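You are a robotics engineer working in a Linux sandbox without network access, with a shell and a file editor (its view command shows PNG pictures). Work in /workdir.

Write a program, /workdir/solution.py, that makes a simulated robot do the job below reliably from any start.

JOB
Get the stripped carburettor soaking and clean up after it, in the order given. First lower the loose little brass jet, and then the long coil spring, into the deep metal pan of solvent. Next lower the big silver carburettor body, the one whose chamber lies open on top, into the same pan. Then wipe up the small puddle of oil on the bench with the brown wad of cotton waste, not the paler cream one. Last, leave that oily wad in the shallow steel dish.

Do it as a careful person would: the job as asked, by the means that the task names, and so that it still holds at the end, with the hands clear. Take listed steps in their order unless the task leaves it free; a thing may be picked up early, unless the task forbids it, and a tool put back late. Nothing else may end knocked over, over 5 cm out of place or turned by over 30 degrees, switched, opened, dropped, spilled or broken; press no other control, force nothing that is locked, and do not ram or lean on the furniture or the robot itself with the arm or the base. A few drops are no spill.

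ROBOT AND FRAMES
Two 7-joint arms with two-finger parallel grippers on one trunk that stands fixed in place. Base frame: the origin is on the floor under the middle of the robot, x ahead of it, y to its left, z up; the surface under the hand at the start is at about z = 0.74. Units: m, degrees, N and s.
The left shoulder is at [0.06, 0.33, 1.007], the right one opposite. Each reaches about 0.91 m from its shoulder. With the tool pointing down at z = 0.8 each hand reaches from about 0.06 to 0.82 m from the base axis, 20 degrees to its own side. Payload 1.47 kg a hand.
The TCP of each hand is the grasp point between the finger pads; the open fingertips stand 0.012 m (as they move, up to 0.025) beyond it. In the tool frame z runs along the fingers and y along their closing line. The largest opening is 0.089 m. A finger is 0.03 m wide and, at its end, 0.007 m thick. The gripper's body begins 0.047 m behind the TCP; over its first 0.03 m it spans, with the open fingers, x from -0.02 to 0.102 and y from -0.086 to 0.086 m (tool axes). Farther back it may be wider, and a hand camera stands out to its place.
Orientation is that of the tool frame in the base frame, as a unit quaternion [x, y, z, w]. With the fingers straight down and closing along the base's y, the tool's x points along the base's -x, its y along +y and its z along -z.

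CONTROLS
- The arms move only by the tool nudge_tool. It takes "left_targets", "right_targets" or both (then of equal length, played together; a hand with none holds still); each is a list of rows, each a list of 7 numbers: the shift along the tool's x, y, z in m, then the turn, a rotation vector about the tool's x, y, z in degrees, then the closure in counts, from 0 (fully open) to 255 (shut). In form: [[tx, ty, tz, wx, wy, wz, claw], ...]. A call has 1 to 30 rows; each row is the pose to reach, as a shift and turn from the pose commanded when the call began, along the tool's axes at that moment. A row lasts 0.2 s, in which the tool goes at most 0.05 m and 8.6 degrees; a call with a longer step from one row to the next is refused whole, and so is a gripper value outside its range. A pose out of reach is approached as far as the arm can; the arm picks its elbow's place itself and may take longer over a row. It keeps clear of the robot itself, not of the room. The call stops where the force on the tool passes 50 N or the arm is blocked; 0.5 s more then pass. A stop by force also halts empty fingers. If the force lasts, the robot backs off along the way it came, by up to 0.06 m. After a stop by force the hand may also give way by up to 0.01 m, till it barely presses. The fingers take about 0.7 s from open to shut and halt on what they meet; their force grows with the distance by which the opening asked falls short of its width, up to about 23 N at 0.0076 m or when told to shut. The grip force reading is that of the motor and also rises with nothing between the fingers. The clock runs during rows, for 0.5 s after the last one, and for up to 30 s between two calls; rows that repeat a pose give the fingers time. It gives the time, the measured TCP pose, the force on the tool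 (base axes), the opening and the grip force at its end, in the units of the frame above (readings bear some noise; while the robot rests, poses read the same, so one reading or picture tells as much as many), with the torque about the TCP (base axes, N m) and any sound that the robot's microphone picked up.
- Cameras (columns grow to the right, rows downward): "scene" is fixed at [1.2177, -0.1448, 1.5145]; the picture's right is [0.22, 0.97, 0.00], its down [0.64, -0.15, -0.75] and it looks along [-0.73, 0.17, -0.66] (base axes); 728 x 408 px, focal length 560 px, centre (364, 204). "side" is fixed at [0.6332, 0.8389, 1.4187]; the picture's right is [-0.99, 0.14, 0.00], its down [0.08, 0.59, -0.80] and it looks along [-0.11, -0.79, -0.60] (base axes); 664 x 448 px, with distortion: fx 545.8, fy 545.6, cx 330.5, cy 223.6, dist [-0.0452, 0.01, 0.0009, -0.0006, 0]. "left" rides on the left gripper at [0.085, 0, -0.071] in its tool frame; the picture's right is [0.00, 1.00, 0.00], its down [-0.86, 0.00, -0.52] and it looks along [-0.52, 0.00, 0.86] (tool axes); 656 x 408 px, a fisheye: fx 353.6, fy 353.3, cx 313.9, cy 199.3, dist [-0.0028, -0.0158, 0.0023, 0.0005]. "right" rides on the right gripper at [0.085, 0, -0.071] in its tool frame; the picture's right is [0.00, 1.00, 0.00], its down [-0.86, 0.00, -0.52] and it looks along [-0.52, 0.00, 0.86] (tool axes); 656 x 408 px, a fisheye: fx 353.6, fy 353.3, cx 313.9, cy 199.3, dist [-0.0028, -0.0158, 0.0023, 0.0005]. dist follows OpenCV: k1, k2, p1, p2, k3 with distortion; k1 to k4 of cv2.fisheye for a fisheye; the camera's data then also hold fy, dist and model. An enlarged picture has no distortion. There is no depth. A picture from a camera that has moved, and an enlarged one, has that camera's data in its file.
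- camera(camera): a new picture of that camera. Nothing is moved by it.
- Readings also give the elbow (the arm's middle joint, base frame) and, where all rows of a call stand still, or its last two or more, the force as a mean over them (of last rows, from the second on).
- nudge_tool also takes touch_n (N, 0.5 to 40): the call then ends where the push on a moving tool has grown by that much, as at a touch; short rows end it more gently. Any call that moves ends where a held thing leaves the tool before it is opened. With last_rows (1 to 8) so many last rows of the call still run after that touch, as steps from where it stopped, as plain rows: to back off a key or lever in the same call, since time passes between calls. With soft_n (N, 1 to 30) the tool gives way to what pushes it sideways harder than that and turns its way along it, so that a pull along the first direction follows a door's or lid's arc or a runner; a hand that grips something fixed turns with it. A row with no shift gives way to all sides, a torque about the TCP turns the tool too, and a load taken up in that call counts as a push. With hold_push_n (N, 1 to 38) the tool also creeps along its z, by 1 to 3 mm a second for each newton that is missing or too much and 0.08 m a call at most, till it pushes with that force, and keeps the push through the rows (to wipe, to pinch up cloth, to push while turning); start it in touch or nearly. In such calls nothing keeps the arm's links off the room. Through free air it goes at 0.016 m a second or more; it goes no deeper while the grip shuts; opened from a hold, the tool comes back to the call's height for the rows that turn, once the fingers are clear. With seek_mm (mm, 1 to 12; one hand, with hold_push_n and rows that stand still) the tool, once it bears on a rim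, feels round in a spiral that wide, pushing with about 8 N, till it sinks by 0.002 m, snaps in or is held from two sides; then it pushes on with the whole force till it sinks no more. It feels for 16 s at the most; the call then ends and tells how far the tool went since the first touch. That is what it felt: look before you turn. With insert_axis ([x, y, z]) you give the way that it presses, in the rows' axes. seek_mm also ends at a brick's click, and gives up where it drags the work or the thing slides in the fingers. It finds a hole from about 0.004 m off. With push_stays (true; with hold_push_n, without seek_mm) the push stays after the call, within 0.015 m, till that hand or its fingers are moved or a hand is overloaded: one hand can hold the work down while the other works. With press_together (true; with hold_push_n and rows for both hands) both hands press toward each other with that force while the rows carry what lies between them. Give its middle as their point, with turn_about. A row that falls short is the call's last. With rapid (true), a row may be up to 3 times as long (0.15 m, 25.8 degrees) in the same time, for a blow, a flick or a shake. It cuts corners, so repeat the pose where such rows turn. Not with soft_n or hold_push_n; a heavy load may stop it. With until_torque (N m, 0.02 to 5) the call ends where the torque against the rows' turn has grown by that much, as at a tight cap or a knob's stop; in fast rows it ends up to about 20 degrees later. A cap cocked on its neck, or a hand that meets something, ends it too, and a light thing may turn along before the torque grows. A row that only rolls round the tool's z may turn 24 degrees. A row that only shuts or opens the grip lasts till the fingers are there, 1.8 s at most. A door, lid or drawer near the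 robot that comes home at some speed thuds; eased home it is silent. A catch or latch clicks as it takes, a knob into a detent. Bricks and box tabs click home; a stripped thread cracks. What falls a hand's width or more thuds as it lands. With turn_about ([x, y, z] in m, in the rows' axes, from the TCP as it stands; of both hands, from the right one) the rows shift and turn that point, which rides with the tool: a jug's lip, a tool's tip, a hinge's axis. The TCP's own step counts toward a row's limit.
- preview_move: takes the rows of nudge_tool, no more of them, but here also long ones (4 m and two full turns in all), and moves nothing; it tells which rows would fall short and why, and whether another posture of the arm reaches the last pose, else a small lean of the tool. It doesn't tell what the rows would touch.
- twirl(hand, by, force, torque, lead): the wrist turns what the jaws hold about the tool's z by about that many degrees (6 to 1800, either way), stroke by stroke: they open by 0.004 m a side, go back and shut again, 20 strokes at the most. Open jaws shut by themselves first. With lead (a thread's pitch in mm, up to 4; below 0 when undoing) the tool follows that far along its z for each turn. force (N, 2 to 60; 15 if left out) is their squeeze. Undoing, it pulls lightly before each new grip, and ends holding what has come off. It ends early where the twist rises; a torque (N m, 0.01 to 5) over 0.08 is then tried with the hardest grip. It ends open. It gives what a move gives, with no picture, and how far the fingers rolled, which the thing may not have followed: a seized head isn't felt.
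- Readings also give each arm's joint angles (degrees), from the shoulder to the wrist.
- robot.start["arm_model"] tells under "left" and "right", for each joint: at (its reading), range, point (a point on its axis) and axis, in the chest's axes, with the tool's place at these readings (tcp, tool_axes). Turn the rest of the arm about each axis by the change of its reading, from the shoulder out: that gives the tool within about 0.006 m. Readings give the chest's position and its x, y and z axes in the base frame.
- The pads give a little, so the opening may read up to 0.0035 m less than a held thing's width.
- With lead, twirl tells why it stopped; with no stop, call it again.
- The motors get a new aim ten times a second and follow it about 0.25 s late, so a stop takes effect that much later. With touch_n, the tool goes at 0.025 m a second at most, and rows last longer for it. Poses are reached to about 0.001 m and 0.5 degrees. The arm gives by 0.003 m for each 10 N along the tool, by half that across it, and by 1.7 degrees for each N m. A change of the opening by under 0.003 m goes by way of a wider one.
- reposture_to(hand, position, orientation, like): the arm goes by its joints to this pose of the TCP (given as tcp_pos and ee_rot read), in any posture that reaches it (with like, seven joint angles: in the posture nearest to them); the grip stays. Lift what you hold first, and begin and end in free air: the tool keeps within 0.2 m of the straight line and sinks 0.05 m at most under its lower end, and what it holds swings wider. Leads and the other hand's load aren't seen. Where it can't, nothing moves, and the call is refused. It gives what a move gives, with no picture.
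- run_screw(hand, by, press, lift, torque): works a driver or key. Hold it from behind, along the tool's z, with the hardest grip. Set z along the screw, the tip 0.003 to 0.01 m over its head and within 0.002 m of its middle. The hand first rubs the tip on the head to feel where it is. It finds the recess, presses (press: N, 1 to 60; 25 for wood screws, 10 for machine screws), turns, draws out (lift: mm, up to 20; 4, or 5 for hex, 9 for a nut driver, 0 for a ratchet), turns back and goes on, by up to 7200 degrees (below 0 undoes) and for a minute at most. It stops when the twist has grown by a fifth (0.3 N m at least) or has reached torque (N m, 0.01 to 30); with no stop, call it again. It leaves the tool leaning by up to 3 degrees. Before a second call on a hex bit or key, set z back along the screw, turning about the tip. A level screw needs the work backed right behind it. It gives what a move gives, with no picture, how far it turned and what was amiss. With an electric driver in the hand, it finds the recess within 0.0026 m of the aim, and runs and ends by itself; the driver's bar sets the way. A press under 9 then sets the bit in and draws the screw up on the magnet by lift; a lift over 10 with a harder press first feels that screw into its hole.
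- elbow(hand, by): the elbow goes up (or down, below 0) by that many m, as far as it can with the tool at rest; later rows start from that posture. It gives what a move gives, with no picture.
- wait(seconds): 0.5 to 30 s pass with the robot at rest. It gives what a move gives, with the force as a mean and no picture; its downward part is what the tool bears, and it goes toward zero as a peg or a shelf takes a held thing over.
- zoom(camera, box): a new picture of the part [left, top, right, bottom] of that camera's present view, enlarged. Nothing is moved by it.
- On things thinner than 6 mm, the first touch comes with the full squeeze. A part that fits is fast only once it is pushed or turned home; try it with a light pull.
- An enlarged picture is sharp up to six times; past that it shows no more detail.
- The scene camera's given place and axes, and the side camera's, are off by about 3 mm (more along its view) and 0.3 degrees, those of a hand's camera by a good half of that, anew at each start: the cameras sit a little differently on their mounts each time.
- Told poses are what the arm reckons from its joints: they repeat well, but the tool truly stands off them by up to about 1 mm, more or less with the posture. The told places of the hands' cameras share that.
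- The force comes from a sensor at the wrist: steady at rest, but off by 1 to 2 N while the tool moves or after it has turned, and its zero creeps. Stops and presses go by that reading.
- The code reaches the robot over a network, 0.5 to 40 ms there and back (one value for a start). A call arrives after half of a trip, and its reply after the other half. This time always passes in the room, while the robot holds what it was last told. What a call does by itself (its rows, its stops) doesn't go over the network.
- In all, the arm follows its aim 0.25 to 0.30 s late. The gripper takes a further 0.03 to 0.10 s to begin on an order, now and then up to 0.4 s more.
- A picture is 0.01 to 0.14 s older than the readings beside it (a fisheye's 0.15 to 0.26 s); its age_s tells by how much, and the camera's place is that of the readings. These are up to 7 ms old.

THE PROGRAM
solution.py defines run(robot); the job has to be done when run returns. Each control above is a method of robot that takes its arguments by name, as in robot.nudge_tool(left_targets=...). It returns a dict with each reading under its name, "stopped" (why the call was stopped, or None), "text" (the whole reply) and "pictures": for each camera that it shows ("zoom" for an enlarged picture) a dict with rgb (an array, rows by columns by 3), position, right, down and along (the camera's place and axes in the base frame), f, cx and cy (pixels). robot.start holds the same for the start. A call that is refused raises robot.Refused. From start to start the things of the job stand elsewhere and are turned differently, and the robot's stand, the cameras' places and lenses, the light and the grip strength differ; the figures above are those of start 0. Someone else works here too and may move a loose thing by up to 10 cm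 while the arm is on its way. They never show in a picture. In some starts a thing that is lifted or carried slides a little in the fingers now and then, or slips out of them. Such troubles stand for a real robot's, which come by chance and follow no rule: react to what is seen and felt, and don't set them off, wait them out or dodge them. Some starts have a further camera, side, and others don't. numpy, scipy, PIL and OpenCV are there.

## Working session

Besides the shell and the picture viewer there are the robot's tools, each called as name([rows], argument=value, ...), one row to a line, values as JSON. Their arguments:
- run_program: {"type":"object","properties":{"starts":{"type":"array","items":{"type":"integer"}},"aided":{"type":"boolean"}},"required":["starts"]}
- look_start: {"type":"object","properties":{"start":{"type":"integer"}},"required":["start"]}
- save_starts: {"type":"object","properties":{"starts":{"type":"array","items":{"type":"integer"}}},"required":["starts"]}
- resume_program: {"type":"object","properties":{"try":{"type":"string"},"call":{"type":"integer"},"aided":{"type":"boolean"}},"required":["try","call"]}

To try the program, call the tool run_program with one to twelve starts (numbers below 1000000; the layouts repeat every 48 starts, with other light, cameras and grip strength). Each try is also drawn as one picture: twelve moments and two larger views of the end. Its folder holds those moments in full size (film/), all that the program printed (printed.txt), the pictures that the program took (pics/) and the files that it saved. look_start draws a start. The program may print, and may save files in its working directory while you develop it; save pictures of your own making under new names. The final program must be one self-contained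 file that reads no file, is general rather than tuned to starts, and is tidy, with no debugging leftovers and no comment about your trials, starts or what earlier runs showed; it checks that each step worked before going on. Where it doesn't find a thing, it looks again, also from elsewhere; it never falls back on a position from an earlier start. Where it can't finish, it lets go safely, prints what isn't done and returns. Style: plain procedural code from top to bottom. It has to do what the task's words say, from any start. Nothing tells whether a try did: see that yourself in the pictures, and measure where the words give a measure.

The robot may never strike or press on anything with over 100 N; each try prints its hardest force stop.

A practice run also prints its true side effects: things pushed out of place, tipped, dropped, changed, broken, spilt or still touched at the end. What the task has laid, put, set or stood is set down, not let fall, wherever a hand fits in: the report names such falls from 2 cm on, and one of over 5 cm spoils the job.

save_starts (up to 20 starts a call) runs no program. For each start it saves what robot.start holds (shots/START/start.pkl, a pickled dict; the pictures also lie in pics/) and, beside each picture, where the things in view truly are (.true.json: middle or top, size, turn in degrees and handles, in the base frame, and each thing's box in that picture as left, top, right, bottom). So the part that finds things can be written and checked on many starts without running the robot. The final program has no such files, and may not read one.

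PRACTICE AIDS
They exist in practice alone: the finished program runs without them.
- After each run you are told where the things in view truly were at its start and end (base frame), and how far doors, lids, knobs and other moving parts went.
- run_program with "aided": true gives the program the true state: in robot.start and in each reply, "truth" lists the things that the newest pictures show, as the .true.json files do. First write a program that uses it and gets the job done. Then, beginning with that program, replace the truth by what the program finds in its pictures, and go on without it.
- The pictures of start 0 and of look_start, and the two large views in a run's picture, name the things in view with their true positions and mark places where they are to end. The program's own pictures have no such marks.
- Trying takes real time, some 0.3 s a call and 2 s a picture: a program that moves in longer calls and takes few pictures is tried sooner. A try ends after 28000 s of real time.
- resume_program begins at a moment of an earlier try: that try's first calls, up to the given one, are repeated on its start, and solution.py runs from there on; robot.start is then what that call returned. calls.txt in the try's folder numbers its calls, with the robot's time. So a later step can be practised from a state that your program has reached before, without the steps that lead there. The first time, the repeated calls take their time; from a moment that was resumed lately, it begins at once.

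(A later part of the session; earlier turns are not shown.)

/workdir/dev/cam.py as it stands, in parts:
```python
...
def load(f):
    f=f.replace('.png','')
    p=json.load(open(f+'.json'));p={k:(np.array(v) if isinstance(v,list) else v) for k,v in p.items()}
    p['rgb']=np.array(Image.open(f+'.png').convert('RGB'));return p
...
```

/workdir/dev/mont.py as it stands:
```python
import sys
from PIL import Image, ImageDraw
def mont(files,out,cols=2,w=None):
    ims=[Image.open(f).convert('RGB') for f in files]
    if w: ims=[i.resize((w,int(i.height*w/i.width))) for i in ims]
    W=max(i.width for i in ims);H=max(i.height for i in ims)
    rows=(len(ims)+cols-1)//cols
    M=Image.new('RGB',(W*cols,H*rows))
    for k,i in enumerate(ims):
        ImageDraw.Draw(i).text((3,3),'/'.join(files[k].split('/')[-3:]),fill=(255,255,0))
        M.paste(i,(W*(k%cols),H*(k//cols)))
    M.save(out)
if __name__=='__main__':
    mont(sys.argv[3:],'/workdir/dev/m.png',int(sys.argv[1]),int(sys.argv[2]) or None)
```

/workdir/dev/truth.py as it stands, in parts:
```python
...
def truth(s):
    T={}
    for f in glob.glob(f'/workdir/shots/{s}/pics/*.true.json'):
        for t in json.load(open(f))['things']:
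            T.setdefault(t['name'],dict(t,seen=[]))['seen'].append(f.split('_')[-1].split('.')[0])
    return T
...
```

```bash
cd /workdir; cat dev/vis0.py; cat dev/env.py; cat dev/data.py; cat dev/ev1.py
```

```text
def project(pic, points):
    """Pixel columns and rows of base-frame points; far outside the picture for points not in front."""
    d = np.asarray(points, "f4") - np.float32(pic["position"])
    x, y, z = (d @ np.float32(pic[axis]) for axis in ("right", "down", "along"))
    if pic.get("model") == "fisheye":
        r = np.maximum(np.hypot(x, y), 1e-9)
        t = np.arctan2(r, z)
        scale = t * np.polyval(np.float32([*pic["dist"][::-1], 1]), t * t) / r
    else:
        scale = 1 / np.maximum(z, 1e-6)
    scale = np.where(z > 0.01, scale, 1e3)
    return pic["cx"] - 0.5 + pic["f"] * x * scale, pic["cy"] - 0.5 + pic.get("fy", pic["f"]) * y * scale


def mask_fingers(pic, pos, rot, opening):
    half, tip = opening / 2, tip_length(opening)
    free = np.full(pic["rgb"].shape[:2], 255, np.uint8)
    for side in (1, -1):
        finger = [(y, z) for y in (half - 0.002, half + 0.015) for z in (tip + 0.002, tip - 0.045)]
        link = [(half - 0.002, tip - 0.04), (half + 0.018, tip - 0.04), (0.0, -0.047), (0.053 + 0.4 * opening, -0.035 - 0.35 * opening)]
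        for part in (finger, link):
            corners = pos + rot.apply([(x, side * y, z) for y, z in part for x in (-0.016, 0.016)])
            cv2.fillConvexPoly(free, cv2.convexHull(np.stack(project(pic, corners), -1).astype(np.int32)), 0)
    return dict(pic, rgba=np.dstack([pic["rgb"], free]))


def grid(half, res):
    steps = np.arange(-round(half / res), round(half / res) + 1, dtype="f4") * res
    return np.meshgrid(steps, steps, indexing="ij")


def turned_grid(half, res, yaw):
    x, y = grid(half, res)
    c, s = np.float32(unit(yaw))
    return x * c + y * s, y * c - x * s


def sample(pic, points):
    """Log brightness, redness and olive tint at base-frame points, and which of them are in view."""
    u, v = project(pic, points)
    rgba = cv2.remap(pic["rgba"], u.astype("f4"), v.astype("f4"), cv2.INTER_LINEAR)
    r, g, b = np.moveaxis(np.log(rgba[..., :3].astype("f4") + 8), -1, 0)
    return (r + g + b) / 3, r - g, (r + g) / 2 - b - 1.6 * (r - g), rgba[..., 3] == 255


def top_view(pic, centre, half, z, res):
    """The picture laid onto the level plane z, rows along x; the colours are relative to the bench's."""
    x, y = grid(half, res)
    *layers, seen = sample(pic, np.stack([x + centre[0], y + centre[1], np.full_like(x, z)], -1))
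    seen &= np.hypot(x + centre[0] - pic["position"][0], y + centre[1] - pic["position"][1]) < 1.4 * (pic["position"][2] - z)
    seen = cv2.erode(seen.astype(np.uint8), np.ones((5, 5))) > 0
    return *((layer - np.median(layer[seen] if seen.any() else layer)) * seen for layer in layers), seen


def blur(image, sigma):
    return cv2.GaussianBlur(np.float32(image), (0, 0), sigma)


def mean_over(image, shape):
    return cv2.filter2D(np.float32(image), -1, np.float32(shape / abs(shape).sum()), borderType=cv2.BORDER_CONSTANT)


def roughness(light, seen, sigma):
    return abs(light - blur(light, sigma) / (blur(seen, sigma) + 1e-6)) * seen


def peak(score, centre, res):
    index = np.unravel_index(np.argmax(score), score.shape)
    return float(score[index]), np.asarray(centre)[:2] + (np.array(index) - len(score) // 2) * res


def best_turn(score_at, centre, res, period, step):
    """Best (score, xy, yaw) over turns, first in coarse steps and then in finer ones."""
    best = max(((*peak(score_at(yaw), centre, res), yaw) for yaw in np.arange(0, period, step)), key=lambda hit: hit[0])
    for step in (step / 2, step / 4, step / 8):
        near = [(*peak(score_at(yaw), centre, res), yaw) for yaw in (best[2] - step, best[2] + step)]
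        best = max([best, *near], key=lambda hit: hit[0])
    return best


def ring_score(light, seen, radius, res):
    """How much of the visible part of a circle of that radius follows an edge."""
    dx, dy = np.gradient(blur(light, 0.8))
    inside = cv2.erode(seen.astype(np.uint8), np.ones((5, 5)))
    weight = inside / (dx * dx + dy * dy + 0.03 ** 2)
    x, y = grid(radius + 0.008, res)
    ring, angle = np.exp(-((np.hypot(x, y) - radius) / 0.003) ** 2), 2 * np.arctan2(y, x)
    fit = mean_over(weight * (dx * dx - dy * dy), ring * np.cos(angle)) + mean_over(weight * 2 * dx * dy, ring * np.sin(angle))
    return fit * 2 / np.pi / np.maximum(mean_over(inside, ring), 0.5)


def spot_pan(pic, centre, half):
    res = 0.0015
    light, _, olive, seen = top_view(pic, centre, half + 0.1, PAN_RIM, res)
    solvent = mean_over(olive > 0.12, np.hypot(*grid(0.09, res)) < 0.09)
    return *peak(ring_score(light, seen, PAN_RADIUS, res) * np.clip(solvent / 0.05, 0.3, 1), centre, res), 0.0


def spot_dish(pic, centre, half):
    res = 0.0015
    light, red, olive, seen = top_view(pic, centre, half + 0.08, DISH_RIM, res)
    solvent = mean_over(olive > 0.12, np.hypot(*grid(0.07, res)) < 0.07)
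    return *peak(ring_score(light, seen, DISH_RADIUS, res) * (solvent < 0.15), centre, res), 0.0


def spot_jet(pic, centre, half):
    res = 0.001
    light, _, olive, seen = top_view(pic, centre, half, BENCH + 0.0035, res)
    radius = np.hypot(*grid(0.035, res))
    around = (radius > 0.018) & (radius < 0.035)
    plain = np.exp(-mean_over(np.maximum(roughness(light, seen, 3) - 0.06, 0), around) / 0.02 - np.maximum(mean_over(light, around) - 0.3, 0) / 0.2)
    brass = np.clip(olive, 0, 0.5)

    def score_at(yaw):
        along, across = map(abs, turned_grid(0.024, res, yaw))
        body = (along < 0.014) & (across < 0.003)
        margin = (along < 0.022) & (across < 0.011) & ((along > 0.016) | (across > 0.005))
        return (mean_over(brass, body) - 1.5 * mean_over(brass, margin)) * plain * (mean_over(seen, body) > 0.95)
    return best_turn(score_at, centre, res, 180, 20)


def spot_spring(pic, centre, half):
    res = 0.001
    light, _, _, seen = top_view(pic, centre, half, BENCH + 0.008, res)
    fine = (light - blur(light, 2) / (blur(seen, 2) + 1e-6)) * seen
    dx, dy = np.gradient(fine)

    def score_at(yaw):
        c, s = np.float32(unit(yaw))
        coils = np.minimum(abs(dx * c + dy * s), 0.15) - np.minimum(abs(dy * c - dx * s), 0.15)
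        along, across = map(abs, turned_grid(0.05, res, yaw))
        body = (along < 0.036) & (across < 0.007)
        margin = (along < 0.046) & (across < 0.02) & ((along > 0.039) | (across > 0.01))
        return mean_over(coils, body) - mean_over(abs(coils), margin)
    return best_turn(score_at, centre, res, 180, 15)


def flange_pattern(yaw, res):
    """Expected brightness and redness of the open chamber's flange, with the weights of their pixels."""
    x, y = (1000 * axis for axis in turned_grid(0.036, res, yaw))
    opening = np.hypot(np.maximum(abs(x) - 15.7, 0), np.maximum(abs(y) - 14.7, 0)) - 8
    outline = np.minimum(np.maximum(abs(x) - 28.6, abs(y) - 27.5), np.hypot(abs(x) - 26.2, abs(y) - 24.9) - 4.8)
    gasket = np.min([np.hypot((x - a) / c, (y - b) / d) for a, b, c, d in GASKET], 0) < 1
    face = (opening > 0) & (outline < 0)
    band = (opening > -4) & (outline < 3)
    light, red = np.float32(face & ~gasket), np.float32(gasket)
    return (light - light[band].mean()) * band, (red - red[face].mean()) * face, band


def spot_flange(pic, centre, half):
    res = 0.001 if half > 0.06 else 0.0005
    light, red, _, seen = top_view(pic, centre, half + 0.036, FLANGE_TOP, res)

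    def score_at(yaw):
        bright, gasket, band = flange_pattern(yaw, res)
        spread = np.sqrt(np.maximum(mean_over(light ** 2, band) - mean_over(light, band) ** 2, 0))
        return mean_over(light, bright) / (spread + 0.1) + mean_over(np.clip(red, -0.2, 0.2), gasket) / 0.25
    return best_turn(score_at, centre, res, 360, 10)


def largest_patch(mask, centre, res):
    """Base-frame xy of the cells of the largest connected patch in a top view."""
    count, labels, stats, _ = cv2.connectedComponentsWithStats(mask.astype(np.uint8))
    if count < 2:
        return np.zeros((0, 2))
    return np.asarray(centre)[:2] + (np.argwhere(labels == 1 + np.argmax(stats[1:, cv2.CC_STAT_AREA])) - len(mask) // 2) * res


def spot_wad(pic, centre, half):
    res = 0.001
    light, red, olive, seen = top_view(pic, centre, half + 0.07, BENCH + 0.022, res)
    threads = blur(np.minimum(roughness(light, seen, 2), 0.2), 3)
    brown = (blur(red, 4) > -0.03) & (blur(olive, 4) > 0.02) & (blur(light, 6) < 0.6)
    tangle = (threads > max(0.035, 2.5 * np.median(threads[seen]) if seen.any() else 0)) & brown
    tangle = cv2.morphologyEx(np.uint8(tangle), cv2.MORPH_CLOSE, np.uint8(np.hypot(*grid(0.004, res)) < 0.0045))
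    cells = largest_patch(cv2.morphologyEx(tangle, cv2.MORPH_OPEN, np.uint8(np.hypot(*grid(0.012, res)) < 0.0125)), centre, res)
    if len(cells) == 0:
        return 0.0, np.asarray(centre)[:2], 0.0
    return len(cells) * res ** 2, cells.mean(0), heading(np.linalg.eigh(np.cov(cells.T))[1][:, 1])


PAN_RIM, PAN_RADIUS = 0.842, 0.096
DISH_RIM, DISH_RADIUS = 0.782, 0.073
FLANGE_TOP = 0.817
GASKET = [(-26.2, 9, 2.3, 8.7), (26.2, -6, 2.3, 8.7), (4, 25.1, 8.7, 2.3), (-8, -25.1, 8.7, 2.3), (10, -25.1, 8.7, 2.3)]
import sys,time;sys.path.insert(0,'/workdir/dev')
from data import *
from PIL import Image
for f in ('motion','carb','vis0'): exec(open(f'/workdir/dev/{f}.py').read())
MOUNT=Rot.from_matrix(np.array([[0,1,0],[-0.857,0,-0.515],[-0.515,0,0.857]]).T)
def getpic(f,w=0.0888):
    p=load(f)
    R=Rot.from_matrix(np.array([p['right'],p['down'],p['along']]).T)*MOUNT.inv()
    return mask_fingers(p,p['position']-R.apply([0.085,0,-0.071]),R,w or 0.0888)
def show(ims,cols,f='dev/m.png',fx=1):
    out=[]
    for a in ims:
        if a.ndim==2: a=np.dstack([a]*3)
        out.append(np.clip(a,0,255).astype('u1'))
    H=max(a.shape[0] for a in out);W=max(a.shape[1] for a in out)
    M=np.zeros((H*((len(out)+cols-1)//cols),W*cols,3),'u1')
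    for k,a in enumerate(out): M[k//cols*H:k//cols*H+a.shape[0],k%cols*W:k%cols*W+a.shape[1]]=a
    Image.fromarray(cv2.resize(M,None,fx=fx,fy=fx,interpolation=cv2.INTER_AREA if fx<1 else cv2.INTER_NEAREST)).save(f)
def rgbview(pic,c,half,z,res):
    x,y=grid(half,res);u,v=project(pic,np.stack([x+c[0],y+c[1],x*0+z],-1))
    a=cv2.remap(pic['rgba'],u.astype('f4'),v.astype('f4'),cv2.INTER_LINEAR);return a[...,:3]*(0.4+0.6*(a[...,3:]==255))
import glob,json,os,sys
sys.path.insert(0,'/workdir/dev')
import numpy as np
from cam import load
def shots(run):
    fs=[f for f in sorted(glob.glob(run+'/pics/*.png')) if not os.path.basename(f).startswith('000')]
    log=json.load(open(run+'/log.json'))
    return [dict(l,file=f) for l,f in zip(log,fs)]
exec(open('dev/env.py').read())
names={'pan':'wash pan','dish':'steel parts dish','jet':'main jet','spring':'slide spring','flange':'stripped carburettor','wad':'oily cotton waste'}
what=sys.argv[1];tags=sys.argv[2].split(',');runs=sys.argv[3:]
for run in runs:
    L=shots(run);K={}
    for l in L[::-1]:
        for t in l.get('truth') or []: K[t['name']]=t
    t=K[names[what]];c=np.array(t['centre'][:2]);yaw=t.get('yaw') or 0
    if what=='flange': c=c-0.0058*unit(yaw)
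    if what=='jet': yaw+=90
    if what=='wad': cs=np.array(t['corners']);yaw=heading(cs[0]+cs[1]-cs[2]-cs[3])
    out=[];t0=time.time()
    for l in L:
        if l['tag'] not in tags: continue
        p=getpic(l['file'],l['w'])
        if l['tag']=='survey': s,xy,y=globals()['spot_'+what](p,p['position'],0.33)
        else: s,xy,y=globals()['spot_'+what](p,c+[0.004,-0.003],0.05)
        e=np.round((xy-c)*1000,1)
        out.append(f"{s:.3f} ({e[0]:.1f},{e[1]:.1f}) {wrap(y-yaw,360 if what=='flange' else 180):.0f}" if np.abs(e).max()<25 else f"[{s:.3f} X {xy[0]:.2f},{xy[1]:.2f}]")
    print(run[5:],' | '.join(out),f'{time.time()-t0:.1f}s')
```

```bash
cd /workdir; kill -- -$(cat /tmp/bash_jobs.1000/4720aa15e506/pid) 2>/dev/null; kill 3022; cat dev/data1.py; cat dev/exp5.py; cat dev/aided1.py; cat dev/st1.py; ls runs
```

```text
import json
def look_pose(hand,xy,height):
    yaw=easy_yaw(hand,xy);lean=unit(outward(hand,xy))*31
    return at(xy,height)-tool_rot(yaw,lean).apply([0.085,0,-0.071]),yaw,lean
def run(robot):
    st=note(robot.start);log=[]
    known={t['name']:t for t in st['truth']}
    def snap(tag,cam,box=None):
        r=robot.camera(camera=cam) if box is None else robot.zoom(camera=cam,box=box)
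        for t in r.get('truth',[]): known[t['name']]=t
        log.append(dict(tag=tag,truth=r.get('truth',[]),w=state.get(cam+'_grip_width'),known=dict(known)))
        json.dump(log,open('log.json','w'))
    def mv(h,*a,**k):
        r=move(robot,h,*a,**k)
        ex=[x+str(r[x]) for x in r if 'reach' in x]
        if ex or (r['stopped'] and 'touch_n' not in k): print('  !!',r['clock'],r['stopped'],ex,r[h+'_tcp_pos'])
        return r
    square_up(robot,'right',[0.35,-0.40,1.05]); square_up(robot,'left',[0.35,0.45,1.05])
    for h,pts in(('right',[(0.36,-0.22),(0.68,-0.2)]),('left',[(0.33,0.2),(0.55,0.22),(0.77,0.22)])):
        for p in pts:
            mv(h,*look_pose(h,p,1.15),rest=1);snap('survey',h)
        if h=='right':
            for name in('oily cotton waste','steel parts dish'):
                c=known[name]['centre'];mv(h,*look_pose(h,c[:2],1.02),rest=1);snap(name,h)
            c=np.array(known['main jet']['centre'])+[0.13,-0.02,0];mv(h,*look_pose(h,c[:2],1.02),rest=1);snap('puddle',h)
            mv(h,[0.3,-0.45,1.05],easy_yaw(h,[0.3,-0.45]),(0,0))
    h='left';name='stripped carburettor'
    def cross(tag):
        c=np.array(known[name]['centre'])
        p,yaw,lean=look_pose(h,c[:2],1.02);a=outward(h,c)
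        while stretch(h,p+at(unit(a)*0.03,0),tool_rot(yaw,lean))>0.635: p=p-at(unit(a)*0.01,0)
        for d in((0,0),(0.03,0),(0,0.04),(-0.04,0),(0,-0.04)):
            mv(h,p+at(unit(a)*d[0]+unit(a+90)*d[1],0),yaw,lean,rest=1);snap(tag,h)
            if d==(0,0): zoom_at(robot,h,c+[0,0,0.02],0.08);log.extend([dict(tag='skip'),dict(tag=tag+' zoom',known=dict(known))])
    cross('upright')
    t=known[name];c=np.array(t['centre']);cy=t['yaw'];c=at(c[:2]-0.0058*unit(cy),0)
    g=carb_grip(h,c,cy)
    if g is None: print('no grip');return
    _,way,lean=g
    L=unit(cy+way)*lean;yaw=easy_yaw(h,c,cy+way+180,360 if lean>10 else 180);R=tool_rot(yaw,L)
    s=np.interp(lean,[0,15,45],[0,0.003,0.0105])
    xy=c[:2]+unit(cy+way)*s+(unit(cy)*np.interp(lean,[0,45],[0,0.006]) if way in(0,180) else 0)
    def pos(z,w): return at(xy,z+0.015*np.sin(np.radians(lean)))-R.apply([0,0,tip_length(w)])
    hov=pos(0.87,0.072)-at(unit(outward(h,c))*0.03*(lean>0),0)
    mv(h,at(hov,0.92),yaw,L,grip=counts(0.072),rest=1);snap('carb hover',h)
    mv(h,pos(0.835,0.072),rest=1);snap('carb near',h)
    mv(h,pos(0.82,0.072));mv(h,pos(0.803,0.072),step=0.002,touch_n=1.5)
    mv(h,tcp(h)+[0,0,0.001]-R.apply([0,0,0.0035]))
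    set_grip(robot,h,SHUT)
    back=-unit(outward(h,c))*0.02*(lean>0)
    y0,l0=yaw_and_lean(h)
    mv(h,tcp(h)+at(back,0.075),y0,l0+unit(outward(h,c)+cy*7)*8,step=0.02)
    set_grip(robot,h,0);robot.wait(seconds=2)
    mv(h,at(tcp(h),0.97));snap('after',h);snap('after','scene')
    print(g,known[name])
    cross('tumbled')
def carb_grip(h,c,cy):
    best=None
    for way in (0,180,-90,90):
        for lean in range(0,56,5):
            if way==90 and lean>25: continue
            L=unit(cy+way)*lean
            if stretch(h,at(c,0.845)-tool_rot(0,L).apply([0,0,0.022]),tool_rot(0,L))<0.642:
                cost=lean+(3 if way in(0,180) else 0)
                if best is None or cost<best[0]: best=(cost,way,lean)
                break
    return best
def run(robot):
    st=note(robot.start);h='left';name='stripped carburettor'
    known={t['name']:t for t in st['truth']}
    def see(n=name,cam=h):
        for t in robot.camera(camera=cam)['truth']: known[t['name']]=t
        return known[n]
    def mv(*a,**k):
        r=move(robot,h,*a,**k)
        ex=[x+str(r[x]) for x in r if 'reach' in x]
        if ex or (r['stopped'] and 'touch_n' not in k): print('  !!',r['clock'],r['stopped'],ex,r[h+'_tcp_pos'])
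        return r
    def rel(tag):
        t=see();print('  ',tag,state['clock'],np.round(tool(h).inv().apply(np.array(t['centre'])-tcp(h)),3),'z',t['centre'][2],'tilt',t['tilt'],'w',width(h),state[h+'_wrist_force'][2])
    square_up(robot,'right',[0.35,-0.40,1.05]); square_up(robot,'left',[0.55,0.2,1.05])
    mv([0.6,0.2,1.05],180,(31,0));see()
    pan=np.array(known['wash pan']['centre'][:2])
    def take(pose,w):
        p,yaw,L=pose;back=at(-unit(outward(h,p))*0.03,0)
        mv(at(tcp(h),0.95));mv(at(p+back,0.95),yaw,L,grip=counts(w));mv(p+[0,0,0.02])
        mv(p,step=0.002,touch_n=1.5);print('   short',round(tcp(h)[2]-p[2],4))
        mv(tcp(h)+[0,0,0.001]);set_grip(robot,h,SHUT);rel('shut');return back
    for attempt in range(4):
        t=see();cy=t['yaw'];c=np.array(t['centre'][:2])-0.0058*unit(cy)
        if t['tilt']>10: print('tumbled',t);return
        pose=deep_grip(h,c,cy,pan)
        if pose is None:
            plan=plan_fetch(h,c,cy,pan);print('fetch',plan)
            if plan is None:return
            take(plan[0],0.08);dz=tcp(h)[2]-plan[0][0][2]
            mv(tcp(h)+[0,0,0.008],step=0.004);rel('up')
            mv(plan[1][0]+[0,0,dz+0.008],*plan[1][1:],step=0.01,turn=4);rel('fetched')
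            mv(plan[1][0]+[0,0,dz-0.003],step=0.002,touch_n=4)
            set_grip(robot,h,counts(0.08));mv(tcp(h)+[0,0,0.04]);continue
        print('deep',pose)
        back=take(pose,0.072);p0=tcp(h);off=p0[:2]-c
        mv(p0+[0,0,0.015],step=0.005);rel('lift')
        r=mv(p0+back*0.6+[0,0,0.122],step=0.015);rel('high')
        if width(h)<0.03: robot.wait(seconds=2);mv(at(tcp(h),0.97),grip=0);see(cam='scene');continue
        r=mv(at(pan+off,p0[2]+0.122),step=0.015);rel('over')
        if width(h)<0.03: robot.wait(seconds=2);mv(at(tcp(h),0.97),grip=0);see(cam='scene');continue
        mv(at(tcp(h),p0[2]+0.015),step=0.01);rel('in')
        mv(at(tcp(h),p0[2]-0.005),step=0.002,touch_n=4);rel('touch')
        set_grip(robot,h,counts(0.072));mv(at(tcp(h),0.95),step=0.02)
        break
def carb_grip(h,c,cy):
    best=None
    for way in (0,180,-90,90):
        for lean in range(0,56,5):
            if way==90 and lean>25: continue
            L=unit(cy+way)*lean
            if stretch(h,at(c,0.845)-tool_rot(0,L).apply([0,0,0.022]),tool_rot(0,L))<0.642:
                cost=lean+(3 if way in(0,180) else 0)
                if best is None or cost<best[0]: best=(cost,way,lean)
                break
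    return best
def run(robot):
    st=note(robot.start)
    def see(name,cam):
        return T(robot.camera(camera=cam),name)
    def rel(tag,name,h):
        t=see(name,h)
        if t is None: print('   ',tag,name,'unseen');return
        print('   ',tag,state['clock'],'rel',np.round(tool(h).inv().apply(np.array(t['centre'])-tcp(h)),3),'z',t['centre'][2],t.get('tilt'),'w',width(h),state[h+'_grasp_force'],'Fz',state[h+'_wrist_force'][2])
    def mv(h,*a,**k):
        r=move(robot,h,*a,**k)
        ex=[x+str(r[x]) for x in r if x not in KEYS and 'allow' not in x]
        if ex or (r['stopped'] and 'touch_n' not in k): print('  !!',r['clock'],r['stopped'],ex,r[h+'_tcp_pos'])
        return r
    KEYS=set(st)|{'left_mean force','right_mean force'}
    known={t['name']:t for t in st['truth']}
    def update(name,h):
        t=see(name,h)
        if t and np.linalg.norm(np.array(t['centre'])-known[name]['centre'])>0.004:
            print('  MOVED',name,state['clock'],known[name]['centre'],t['centre'],known[name].get('yaw'),t.get('yaw'),'tcp',tcp(h));known[name]=t;return True
    square_up(robot,'right',[0.40,-0.30,1.05]); square_up(robot,'left',[0.40,0.25,1.05])
    for x in (0.38,0.68):
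        for h,y in(('right',-0.22),('left',0.24)):
            mv(h,[x,y,1.05],180,(31,0));robot.camera(camera=h)
    mv('right',[0.35,-0.42,1.05],170,(0,0));mv('left',[0.45,0.2,1.0],180,(0,0))
    h='left'
    for name,off in(('main jet',(-0.034,0)),('slide spring',(-0.03,0))):
      for attempt in range(3):
        for k in range(3):
            t=known[name];c=np.array(t['centre']);ax=t['yaw']+(90 if name=='main jet' else 0)
            yaw=easy_yaw(h,c,ax)
            mv(h,at(c,0.90),yaw,grip=counts(0.032))
            if update(name,h):continue
            mv(h,at(c,0.80))
            if update(name,h):mv(h,at(c,0.90));continue
            break
        mv(h,at(c,0.772))
        mv(h,at(c,0.76),step=0.002,touch_n=2)
        mv(h,tcp(h)+[0,0,0.001])
        set_grip(robot,h,SHUT);rel('shut',name,h)
        mv(h,at(c,0.89),step=0.02);rel('lift',name,h)
        pan=np.array(known['wash pan']['centre'])
        if width(h)>0.003:
          for k in range(3):
            pan=np.array(known['wash pan']['centre'])
            yaw=easy_yaw(h,pan);R=tool_rot(yaw);p=pan+R.apply([*off,0])
            mv(h,at(p,0.89),yaw);rel('over',name,h)
            if not update('wash pan',h):break
        if width(h)<0.003:
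            robot.wait(seconds=1);mv(h,at(tcp(h),0.95),grip=0)
            for cam in ('left','scene','right'):update(name,cam)
            continue
        mv(h,at(p,0.78),step=0.01);rel('in',name,h)
        mv(h,at(p,0.765),step=0.002,touch_n=2)
        mv(h,tcp(h)+[0,0,0.001])
        set_grip(robot,h,counts(width(h)+0.012))
        mv(h,at(p,0.90),step=0.02);rel('out',name,h)
        break
    name='stripped carburettor'
    for attempt in range(2):
        for k in range(3):
            t=known[name];c=np.array(t['centre']);cy=t['yaw'];c=at(c[:2]-0.0058*unit(cy),0)
            g=carb_grip(h,c,cy);print('grip',g)
            if g is None: break
            _,way,lean=g
            L=unit(cy+way)*lean;yaw=easy_yaw(h,c,cy+way+180,360 if lean>10 else 180);R=tool_rot(yaw,L)
            s=np.interp(lean,[0,15,45],[0,0.003,0.0105])
            xy=c[:2]+unit(cy+way)*s+(unit(cy)*np.interp(lean,[0,45],[0,0.006]) if way in(0,180) else 0)
            def pos(z,w): return at(xy,z+0.015*np.sin(np.radians(lean)))-R.apply([0,0,tip_length(w)])
            hov=pos(0.87,0.072)-at(unit(outward(h,c))*0.03*(lean>0),0)
            mv(h,at(tcp(h),0.93));mv(h,at(hov,0.93),yaw,L,grip=counts(0.072))
            if update(name,h):continue
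            mv(h,pos(0.835,0.072))
            if update(name,h):mv(h,hov+[0,0,0.03]);continue
            break
        if g is None: break
        mv(h,pos(0.82,0.072));mv(h,pos(0.803,0.072),step=0.002,touch_n=1.5)
        print('  low corner',round(0.803+tcp(h)[2]-pos(0.803,0.072)[2],4))
        mv(h,tcp(h)+[0,0,0.001]-R.apply([0,0,0.0035]))
        set_grip(robot,h,SHUT);rel('shut',name,h)
        p0=tcp(h);offs=p0[:2]-c[:2]
        mv(h,p0+[0,0,0.015],step=0.005);rel('lift',name,h)
        pan=np.array(known['wash pan']['centre'])
        back=-unit(outward(h,c))*0.03*(lean>0)
        if width(h)>0.03: mv(h,p0+at(back,0.125),step=0.02);rel('lift',name,h)
        if width(h)>0.03:
          for k in range(3):
            pan=np.array(known['wash pan']['centre'])
            mv(h,at(pan[:2]+offs,p0[2]+0.125),step=0.02);rel('over',name,h)
            if not update('wash pan',h):break
        if width(h)<0.03:
            robot.wait(seconds=1);mv(h,at(tcp(h),0.97),grip=0)
            for cam in ('left','scene','right'):update(name,cam)
            print('  carb dropped',known[name])
            if known[name]['tilt']>10 or np.linalg.norm(np.array(known[name]['centre'])-pan)<0.09:break
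            continue
        mv(h,at(tcp(h),p0[2]+0.015),step=0.01);rel('in',name,h)
        mv(h,at(tcp(h),p0[2]-0.005),step=0.002,touch_n=4);rel('touch',name,h)
        set_grip(robot,h,counts(0.072));mv(h,at(tcp(h),0.95),step=0.02)
        break
    mv(h,[0.35,0.5,1.05],easy_yaw(h,[0.35,0.5]),(0,0))
    h='right';name='oily cotton waste'
    j=np.array(T(st,'main jet')['centre']);pud=j+[0.13,-0.02,0]
    for k in range(3):
        c=np.array(known[name]['centre']);cs=np.array(known[name]['corners'])
        yaw=easy_yaw(h,c,heading(cs[0]+cs[1]-cs[2]-cs[3]))
        mv(h,at(c,0.88),yaw,least_lean(h,at(c,0.88)))
        if update(name,h):continue
        mv(h,at(c,0.81),yaw,least_lean(h,at(c,0.78)))
        if update(name,h):mv(h,at(c,0.88));continue
        break
    mv(h,at(c,0.767),step=0.004,touch_n=8)
    set_grip(robot,h,counts(0.035));rel('shut',name,h)
    mv(h,at(c,0.83),step=0.02);rel('lift',name,h)
    mv(h,at(pud,0.83),lean=(0,0));rel('over',name,h)
    mv(h,at(pud,0.767),step=0.01)
    for d in (0.04,-0.04):mv(h,at(pud+[d,0,0],0.767),step=0.01);rel('wipe',name,h)
    mv(h,at(pud,0.85));rel('lift',name,h)
    for k in range(3):
        d=np.array(known['steel parts dish']['centre'])
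        mv(h,at(d,0.85));rel('over',name,h)
        if not update('steel parts dish',h):break
    mv(h,at(d,0.80));mv(h,at(d,0.772),step=0.003,touch_n=4);rel('dish',name,h)
    set_grip(robot,h,counts(0.085))
    mv(h,at(d,0.90),step=0.02)
import sys,time;sys.path.insert(0,'dev')
from data import *;from cam import *
import cv2
def warp(pic,P):
    u,v=project(pic,P)
    return cv2.remap(pic['rgb'],(u-.5).astype('f4'),(v-.5).astype('f4'),cv2.INTER_LINEAR)
def height_map(pics,c,half=0.1,res=0.001):
    g=np.arange(-half,half+res/2,res);X,Y=np.meshgrid(c[0]+g,c[1]+g,indexing='ij')
    o=pics[0]['position'];zs=np.arange(0.736,0.86,0.003);costs=[]
    for z in zs:
        k=(o[2]-z)/(o[2]-0.79)
        P=np.stack([o[0]+(X-o[0])*k,o[1]+(Y-o[1])*k,np.full_like(X,z)],-1)
        ims=[np.log(warp(p,P).astype('f4')+8) for p in pics]
        ims=[i-0.8*cv2.GaussianBlur(i,(0,0),3) for i in ims]
        d=np.sort([cv2.GaussianBlur(np.minimum(np.abs(i-ims[0]).mean(-1),0.15),(0,0),1.5) for i in ims[1:]],0)
        costs.append(d[:3].mean(0))
    C=np.array(costs,'f4');Z=zs[C.argmin(0)].astype('f4');Z=cv2.medianBlur(Z,5)
    return Z,warp(pics[0],np.stack([X,Y,np.full_like(X,0.79)],-1)),C
rows=[]
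for s in (8,9,10,12,13):
    L=[l for l in shots(f'runs/013_start{s}') if l['tag']=='tumbled'];c=L[-1]['known']['stripped carburettor']['centre']
    t=time.time();Z,im,C=height_map([load(l['file']) for l in L],c);print(time.time()-t)
    col=cv2.applyColorMap(np.clip((Z-0.735)/0.115*255,0,255).astype('u1'),cv2.COLORMAP_TURBO)[...,::-1]
    rows.append(cv2.resize(np.vstack([im,col]),None,fx=1.9,fy=1.9,interpolation=cv2.INTER_NEAREST))
Image.fromarray(np.hstack(rows)).save('dev/m.png')
002_start1
003_start1
004_start1
005_start1
006_start1
007_start1
008_start0
008_start2
008_start3
008_start4
008_start5
008_start7
009_start5
010_start5
011_start18
011_start2
011_start6
012_start5
013_start10
013_start11
013_start12
013_start13
013_start8
013_start9
014_start13
014_start9
015_start109
015_start13
015_start61
015_start9
016_start11
016_start13
016_start18
016_start19
016_start5
016_start6
016_start7
016_start8
017_start19
018_start19
019_start19
020_start1
```

View /workdir/start0/pics/000_scene.png

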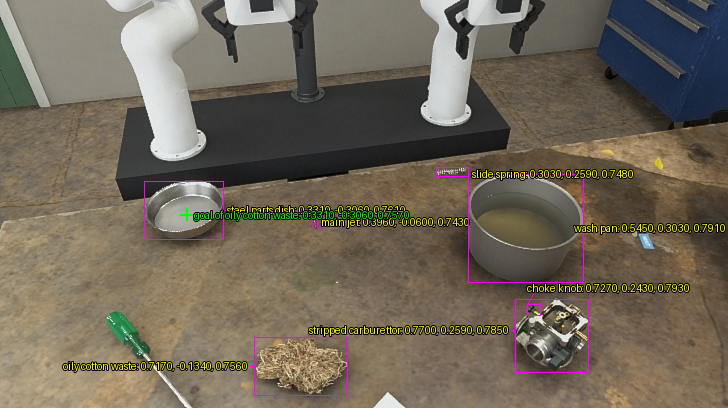

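```bash
cd /workdir; ls runs/013_start8/pics | head -30; python3 dev/mont.py 3 656 $(ls runs/013_start8/pics/*.png | grep -v 000_ | head -9)
```

```text
000_left.json
000_left.png
000_right.json
000_right.png
000_scene.json
000_scene.png
000_side.json
000_side.png
005_right.json
005_right.png
007_right.json
007_right.png
010_right.json
010_right.png
012_right.json
012_right.png
014_right.json
014_right.png
018_left.json
018_left.png
020_left.json
020_left.png
023_left.json
023_left.png
025_left.json
025_left.png
026_left.json
026_left.png
027_zoom.json
027_zoom.png
```

View /workdir/dev/m.png

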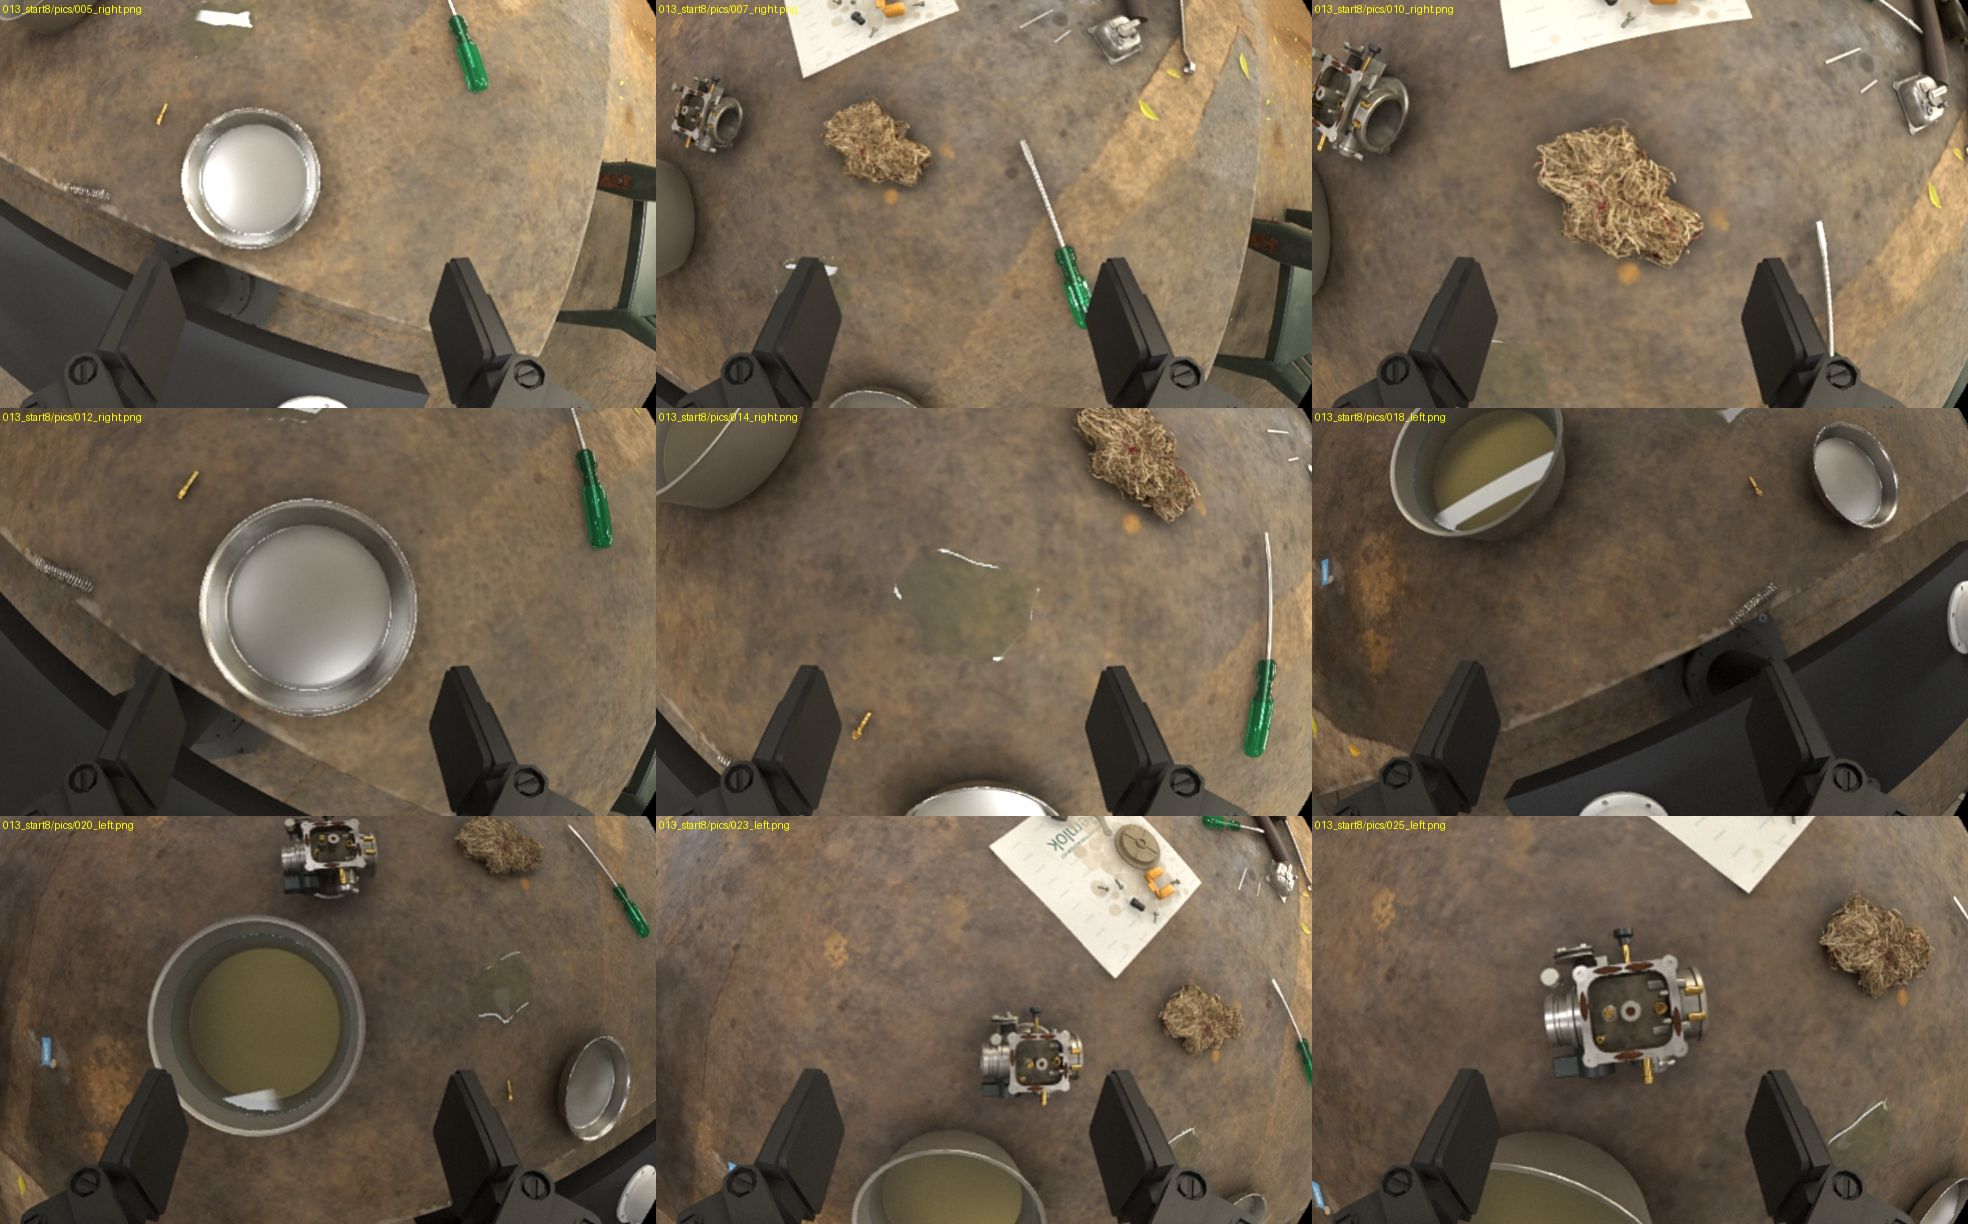

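```bash
cd /workdir; ls shots | head -30; ls shots/1; cat dev/truth.py; cat dev/cam.py; python3 - <<'EOF'
import json,glob,numpy as np
for s in range(20):
    K={}
    for f in glob.glob(f'shots/{s}/**/*.true.json',recursive=True):
        d=json.load(open(f))
        for t in (d if isinstance(d,list) else d['things']): K[t['name']]=t
    t=K.get('oily cotton waste')
    if t:
        cs=np.array(t['corners']);v=cs[0]+cs[1]-cs[2]-cs[3]
        print(s,t['centre'],t['size'],t.get('yaw'),round(np.degrees(np.arctan2(v[1],v[0]))))
print(K.keys());print(K['stripped carburettor'])
L=json.load(open('runs/013_start8/log.json'));print(L[-1]['known']['stripped carburettor'],L[-1]['known'].get('choke knob'))
EOF
```

```text
0
1
10
11
12
13
14
15
16
17
18
19
2
3
4
5
6
7
8
9
pics
start.pkl
import json,glob,pickle,sys
import numpy as np
def truth(s):
    T={}
    for f in glob.glob(f'/workdir/shots/{s}/pics/*.true.json'):
        for t in json.load(open(f))['things']:
            T.setdefault(t['name'],dict(t,seen=[]))['seen'].append(f.split('_')[-1].split('.')[0])
    return T
def start(s): return pickle.load(open(f'/workdir/shots/{s}/start.pkl','rb'))
if __name__=='__main__':
  for s in map(int,sys.argv[1:]):
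    S=start(s);T=truth(s)
    print('==',s,list(S['pictures']),S['left_tcp_pos'],S['right_tcp_pos'],S['chest position'],S['pictures']['scene']['position'])
    for n,t in sorted(T.items()):
        print('  ',n,t['centre'],t.get('size'),t.get('yaw'),t.get('tilt'),t.get('foot_top_z',t.get('top_z')),t['seen'])
import json,numpy as np,cv2
from PIL import Image
def load(f):
    f=f.replace('.png','')
    p=json.load(open(f+'.json'));p={k:(np.array(v) if isinstance(v,list) else v) for k,v in p.items()}
    p['rgb']=np.array(Image.open(f+'.png').convert('RGB'));return p
def project(pic,P):
    d=np.asarray(P,float)-pic['position']
    x,y,z=d@pic['right'],d@pic['down'],d@pic['along']
    k=pic.get('dist');m=pic.get('model')
    if m=='fisheye':
        r=np.hypot(x,y);t=np.arctan2(r,z);t2=t*t
        s=t*(1+t2*(k[0]+t2*(k[1]+t2*(k[2]+t2*k[3]))))/np.maximum(r,1e-9)
        a,b=x*s,y*s;ok=t<1.2
    else:
        ok=z>1e-3;zz=np.where(ok,z,1);a,b=x/zz,y/zz
        if k is not None:
            r2=a*a+b*b;g=1+r2*(k[0]+r2*(k[1]+r2*k[4]));ok=ok&(r2<1.5)
            a,b=a*g+2*k[2]*a*b+k[3]*(r2+2*a*a),b*g+k[2]*(r2+2*b*b)+2*k[3]*a*b
    u=pic['cx']+pic['f']*a;v=pic['cy']+pic.get('fy',pic['f'])*b
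    return np.where(ok,u,-1e4),np.where(ok,v,-1e4)
def ray(pic,u,v):
    a,b=(u-pic['cx'])/pic['f'],(v-pic['cy'])/pic.get('fy',pic['f'])
    if pic.get('model')=='fisheye':
        k=pic['dist'];r=np.hypot(a,b);t=r
        for _ in range(8):
            t2=t*t;t=r/(1+t2*(k[0]+t2*(k[1]+t2*(k[2]+t2*k[3]))))
        d=np.array([a/r*np.sin(t),b/r*np.sin(t),np.cos(t)])
    else: d=np.array([a,b,1])
    d=d[0]*pic['right']+d[1]*pic['down']+d[2]*pic['along'];return d/np.linalg.norm(d)
def tri(obs):
    A=np.zeros((3,3));b=np.zeros(3)
    for pic,u,v in obs:
        d=ray(pic,u,v);Q=np.eye(3)-np.outer(d,d);A+=Q;b+=Q@pic['position']
    P=np.linalg.solve(A,b)
    return P,[round(float(np.linalg.norm(np.cross(P-p['position'],ray(p,u,v))))*1000,2) for p,u,v in obs]
def ortho(pic,c,half,res,yaw=0):
    n=int(round(half/res));g=np.arange(-n,n+1)*res
    U,V=np.meshgrid(g,-g);a=np.radians(yaw)
    P=np.stack([c[0]+U*np.cos(a)-V*np.sin(a),c[1]+U*np.sin(a)+V*np.cos(a),np.full_like(U,c[2])],-1)
    u,v=project(pic,P)
    return cv2.remap(pic['rgb'],(u-.5).astype('f4'),(v-.5).astype('f4'),cv2.INTER_LINEAR)Traceback (most recent call last):
  File "<stdin>", line 10, in <module>
KeyError: 'size'
```

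```bash
cd /workdir; python3 - <<'EOF'
import sys;sys.path.insert(0,'dev')
from truth import *
for s in range(20):
    K=truth(s);t=K.get('oily cotton waste')
    if t:
        cs=np.array(t['corners']);v=cs[0]+cs[1]-cs[2]-cs[3]
        c=t['centre'];o=np.degrees(np.arctan2(c[1]+.33,c[0]-.06))
        print(s,c,t.get('yaw'),round(np.degrees(np.arctan2(v[1],v[0]))),'out',round(o),round(np.hypot(c[1]+.33,c[0]-.06),3))
print(K.keys());print(K['stripped carburettor'],K['oily cotton waste'])
L=json.load(open('runs/013_start8/log.json'));print(L[-1]['known']['stripped carburettor'],L[-1]['known'].get('choke knob'))
EOF
```

```text
0 [0.717, -0.134, 0.756] None 66 out 17 0.686
1 [0.717, -0.084, 0.756] None 66 out 21 0.702
2 [0.667, -0.034, 0.756] None 66 out 26 0.675
3 [0.767, -0.134, 0.756] None 66 out 15 0.734
4 [0.667, -0.134, 0.756] None 66 out 18 0.638
5 [0.767, -0.134, 0.756] None 66 out 15 0.734
6 [0.717, -0.034, 0.756] None 66 out 24 0.721
7 [0.717, -0.084, 0.756] None 66 out 21 0.702
8 [0.717, -0.084, 0.756] None 66 out 21 0.702
9 [0.667, -0.134, 0.756] None 66 out 18 0.638
10 [0.717, -0.134, 0.756] None 66 out 17 0.686
11 [0.717, -0.134, 0.756] None 66 out 17 0.686
12 [0.717, -0.084, 0.756] None 66 out 21 0.702
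13 [0.667, -0.084, 0.756] None 66 out 22 0.655
14 [0.667, -0.034, 0.756] None 66 out 26 0.675
15 [0.717, -0.084, 0.756] None 66 out 21 0.702
16 [0.767, -0.084, 0.756] None 66 out 19 0.749
17 [0.717, -0.084, 0.756] None 66 out 21 0.702
18 [0.667, -0.134, 0.756] None 66 out 18 0.638
19 [0.767, -0.134, 0.756] None 66 out 15 0.734
dict_keys(['main jet', 'wash pan', 'slide spring', 'stripped carburettor', 'oily cotton waste', 'steel parts dish'])
{'name': 'stripped carburettor', 'centre': [0.916, 0.221, 0.785], 'size': [0.102, 0.088, 0.091], 'yaw': -174.0, 'tilt': 0, 'foot_top_z': [0.74, 0.831], 'box': [417, 344, 464, 407], 'seen': ['side', 'scene', 'right', 'left']} {'name': 'oily cotton waste', 'centre': [0.767, -0.134, 0.756], 'corners': [[0.812, -0.121, 0.748], [0.768, -0.073, 0.76], [0.735, -0.184, 0.75], [0.762, -0.196, 0.754]], 'top_z': 0.779, 'box': [245, 270, 305, 312], 'seen': ['side', 'scene', 'right', 'left']}
{'name': 'stripped carburettor', 'centre': [0.449, 0.059, 0.788], 'size': [0.102, 0.088, 0.091], 'yaw': 107.0, 'tilt': 76, 'foot_top_z': [0.715, 0.862]} {'name': 'choke knob', 'centre': [0.463, 0.082, 0.75], 'handles': [[0.464, 0.085, 0.745]], 'moves': 'slides', 'axis': [0.11, 0.57, -0.81], 'now': -0.0, 'shut_open': [0.0, 0.013]}
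```

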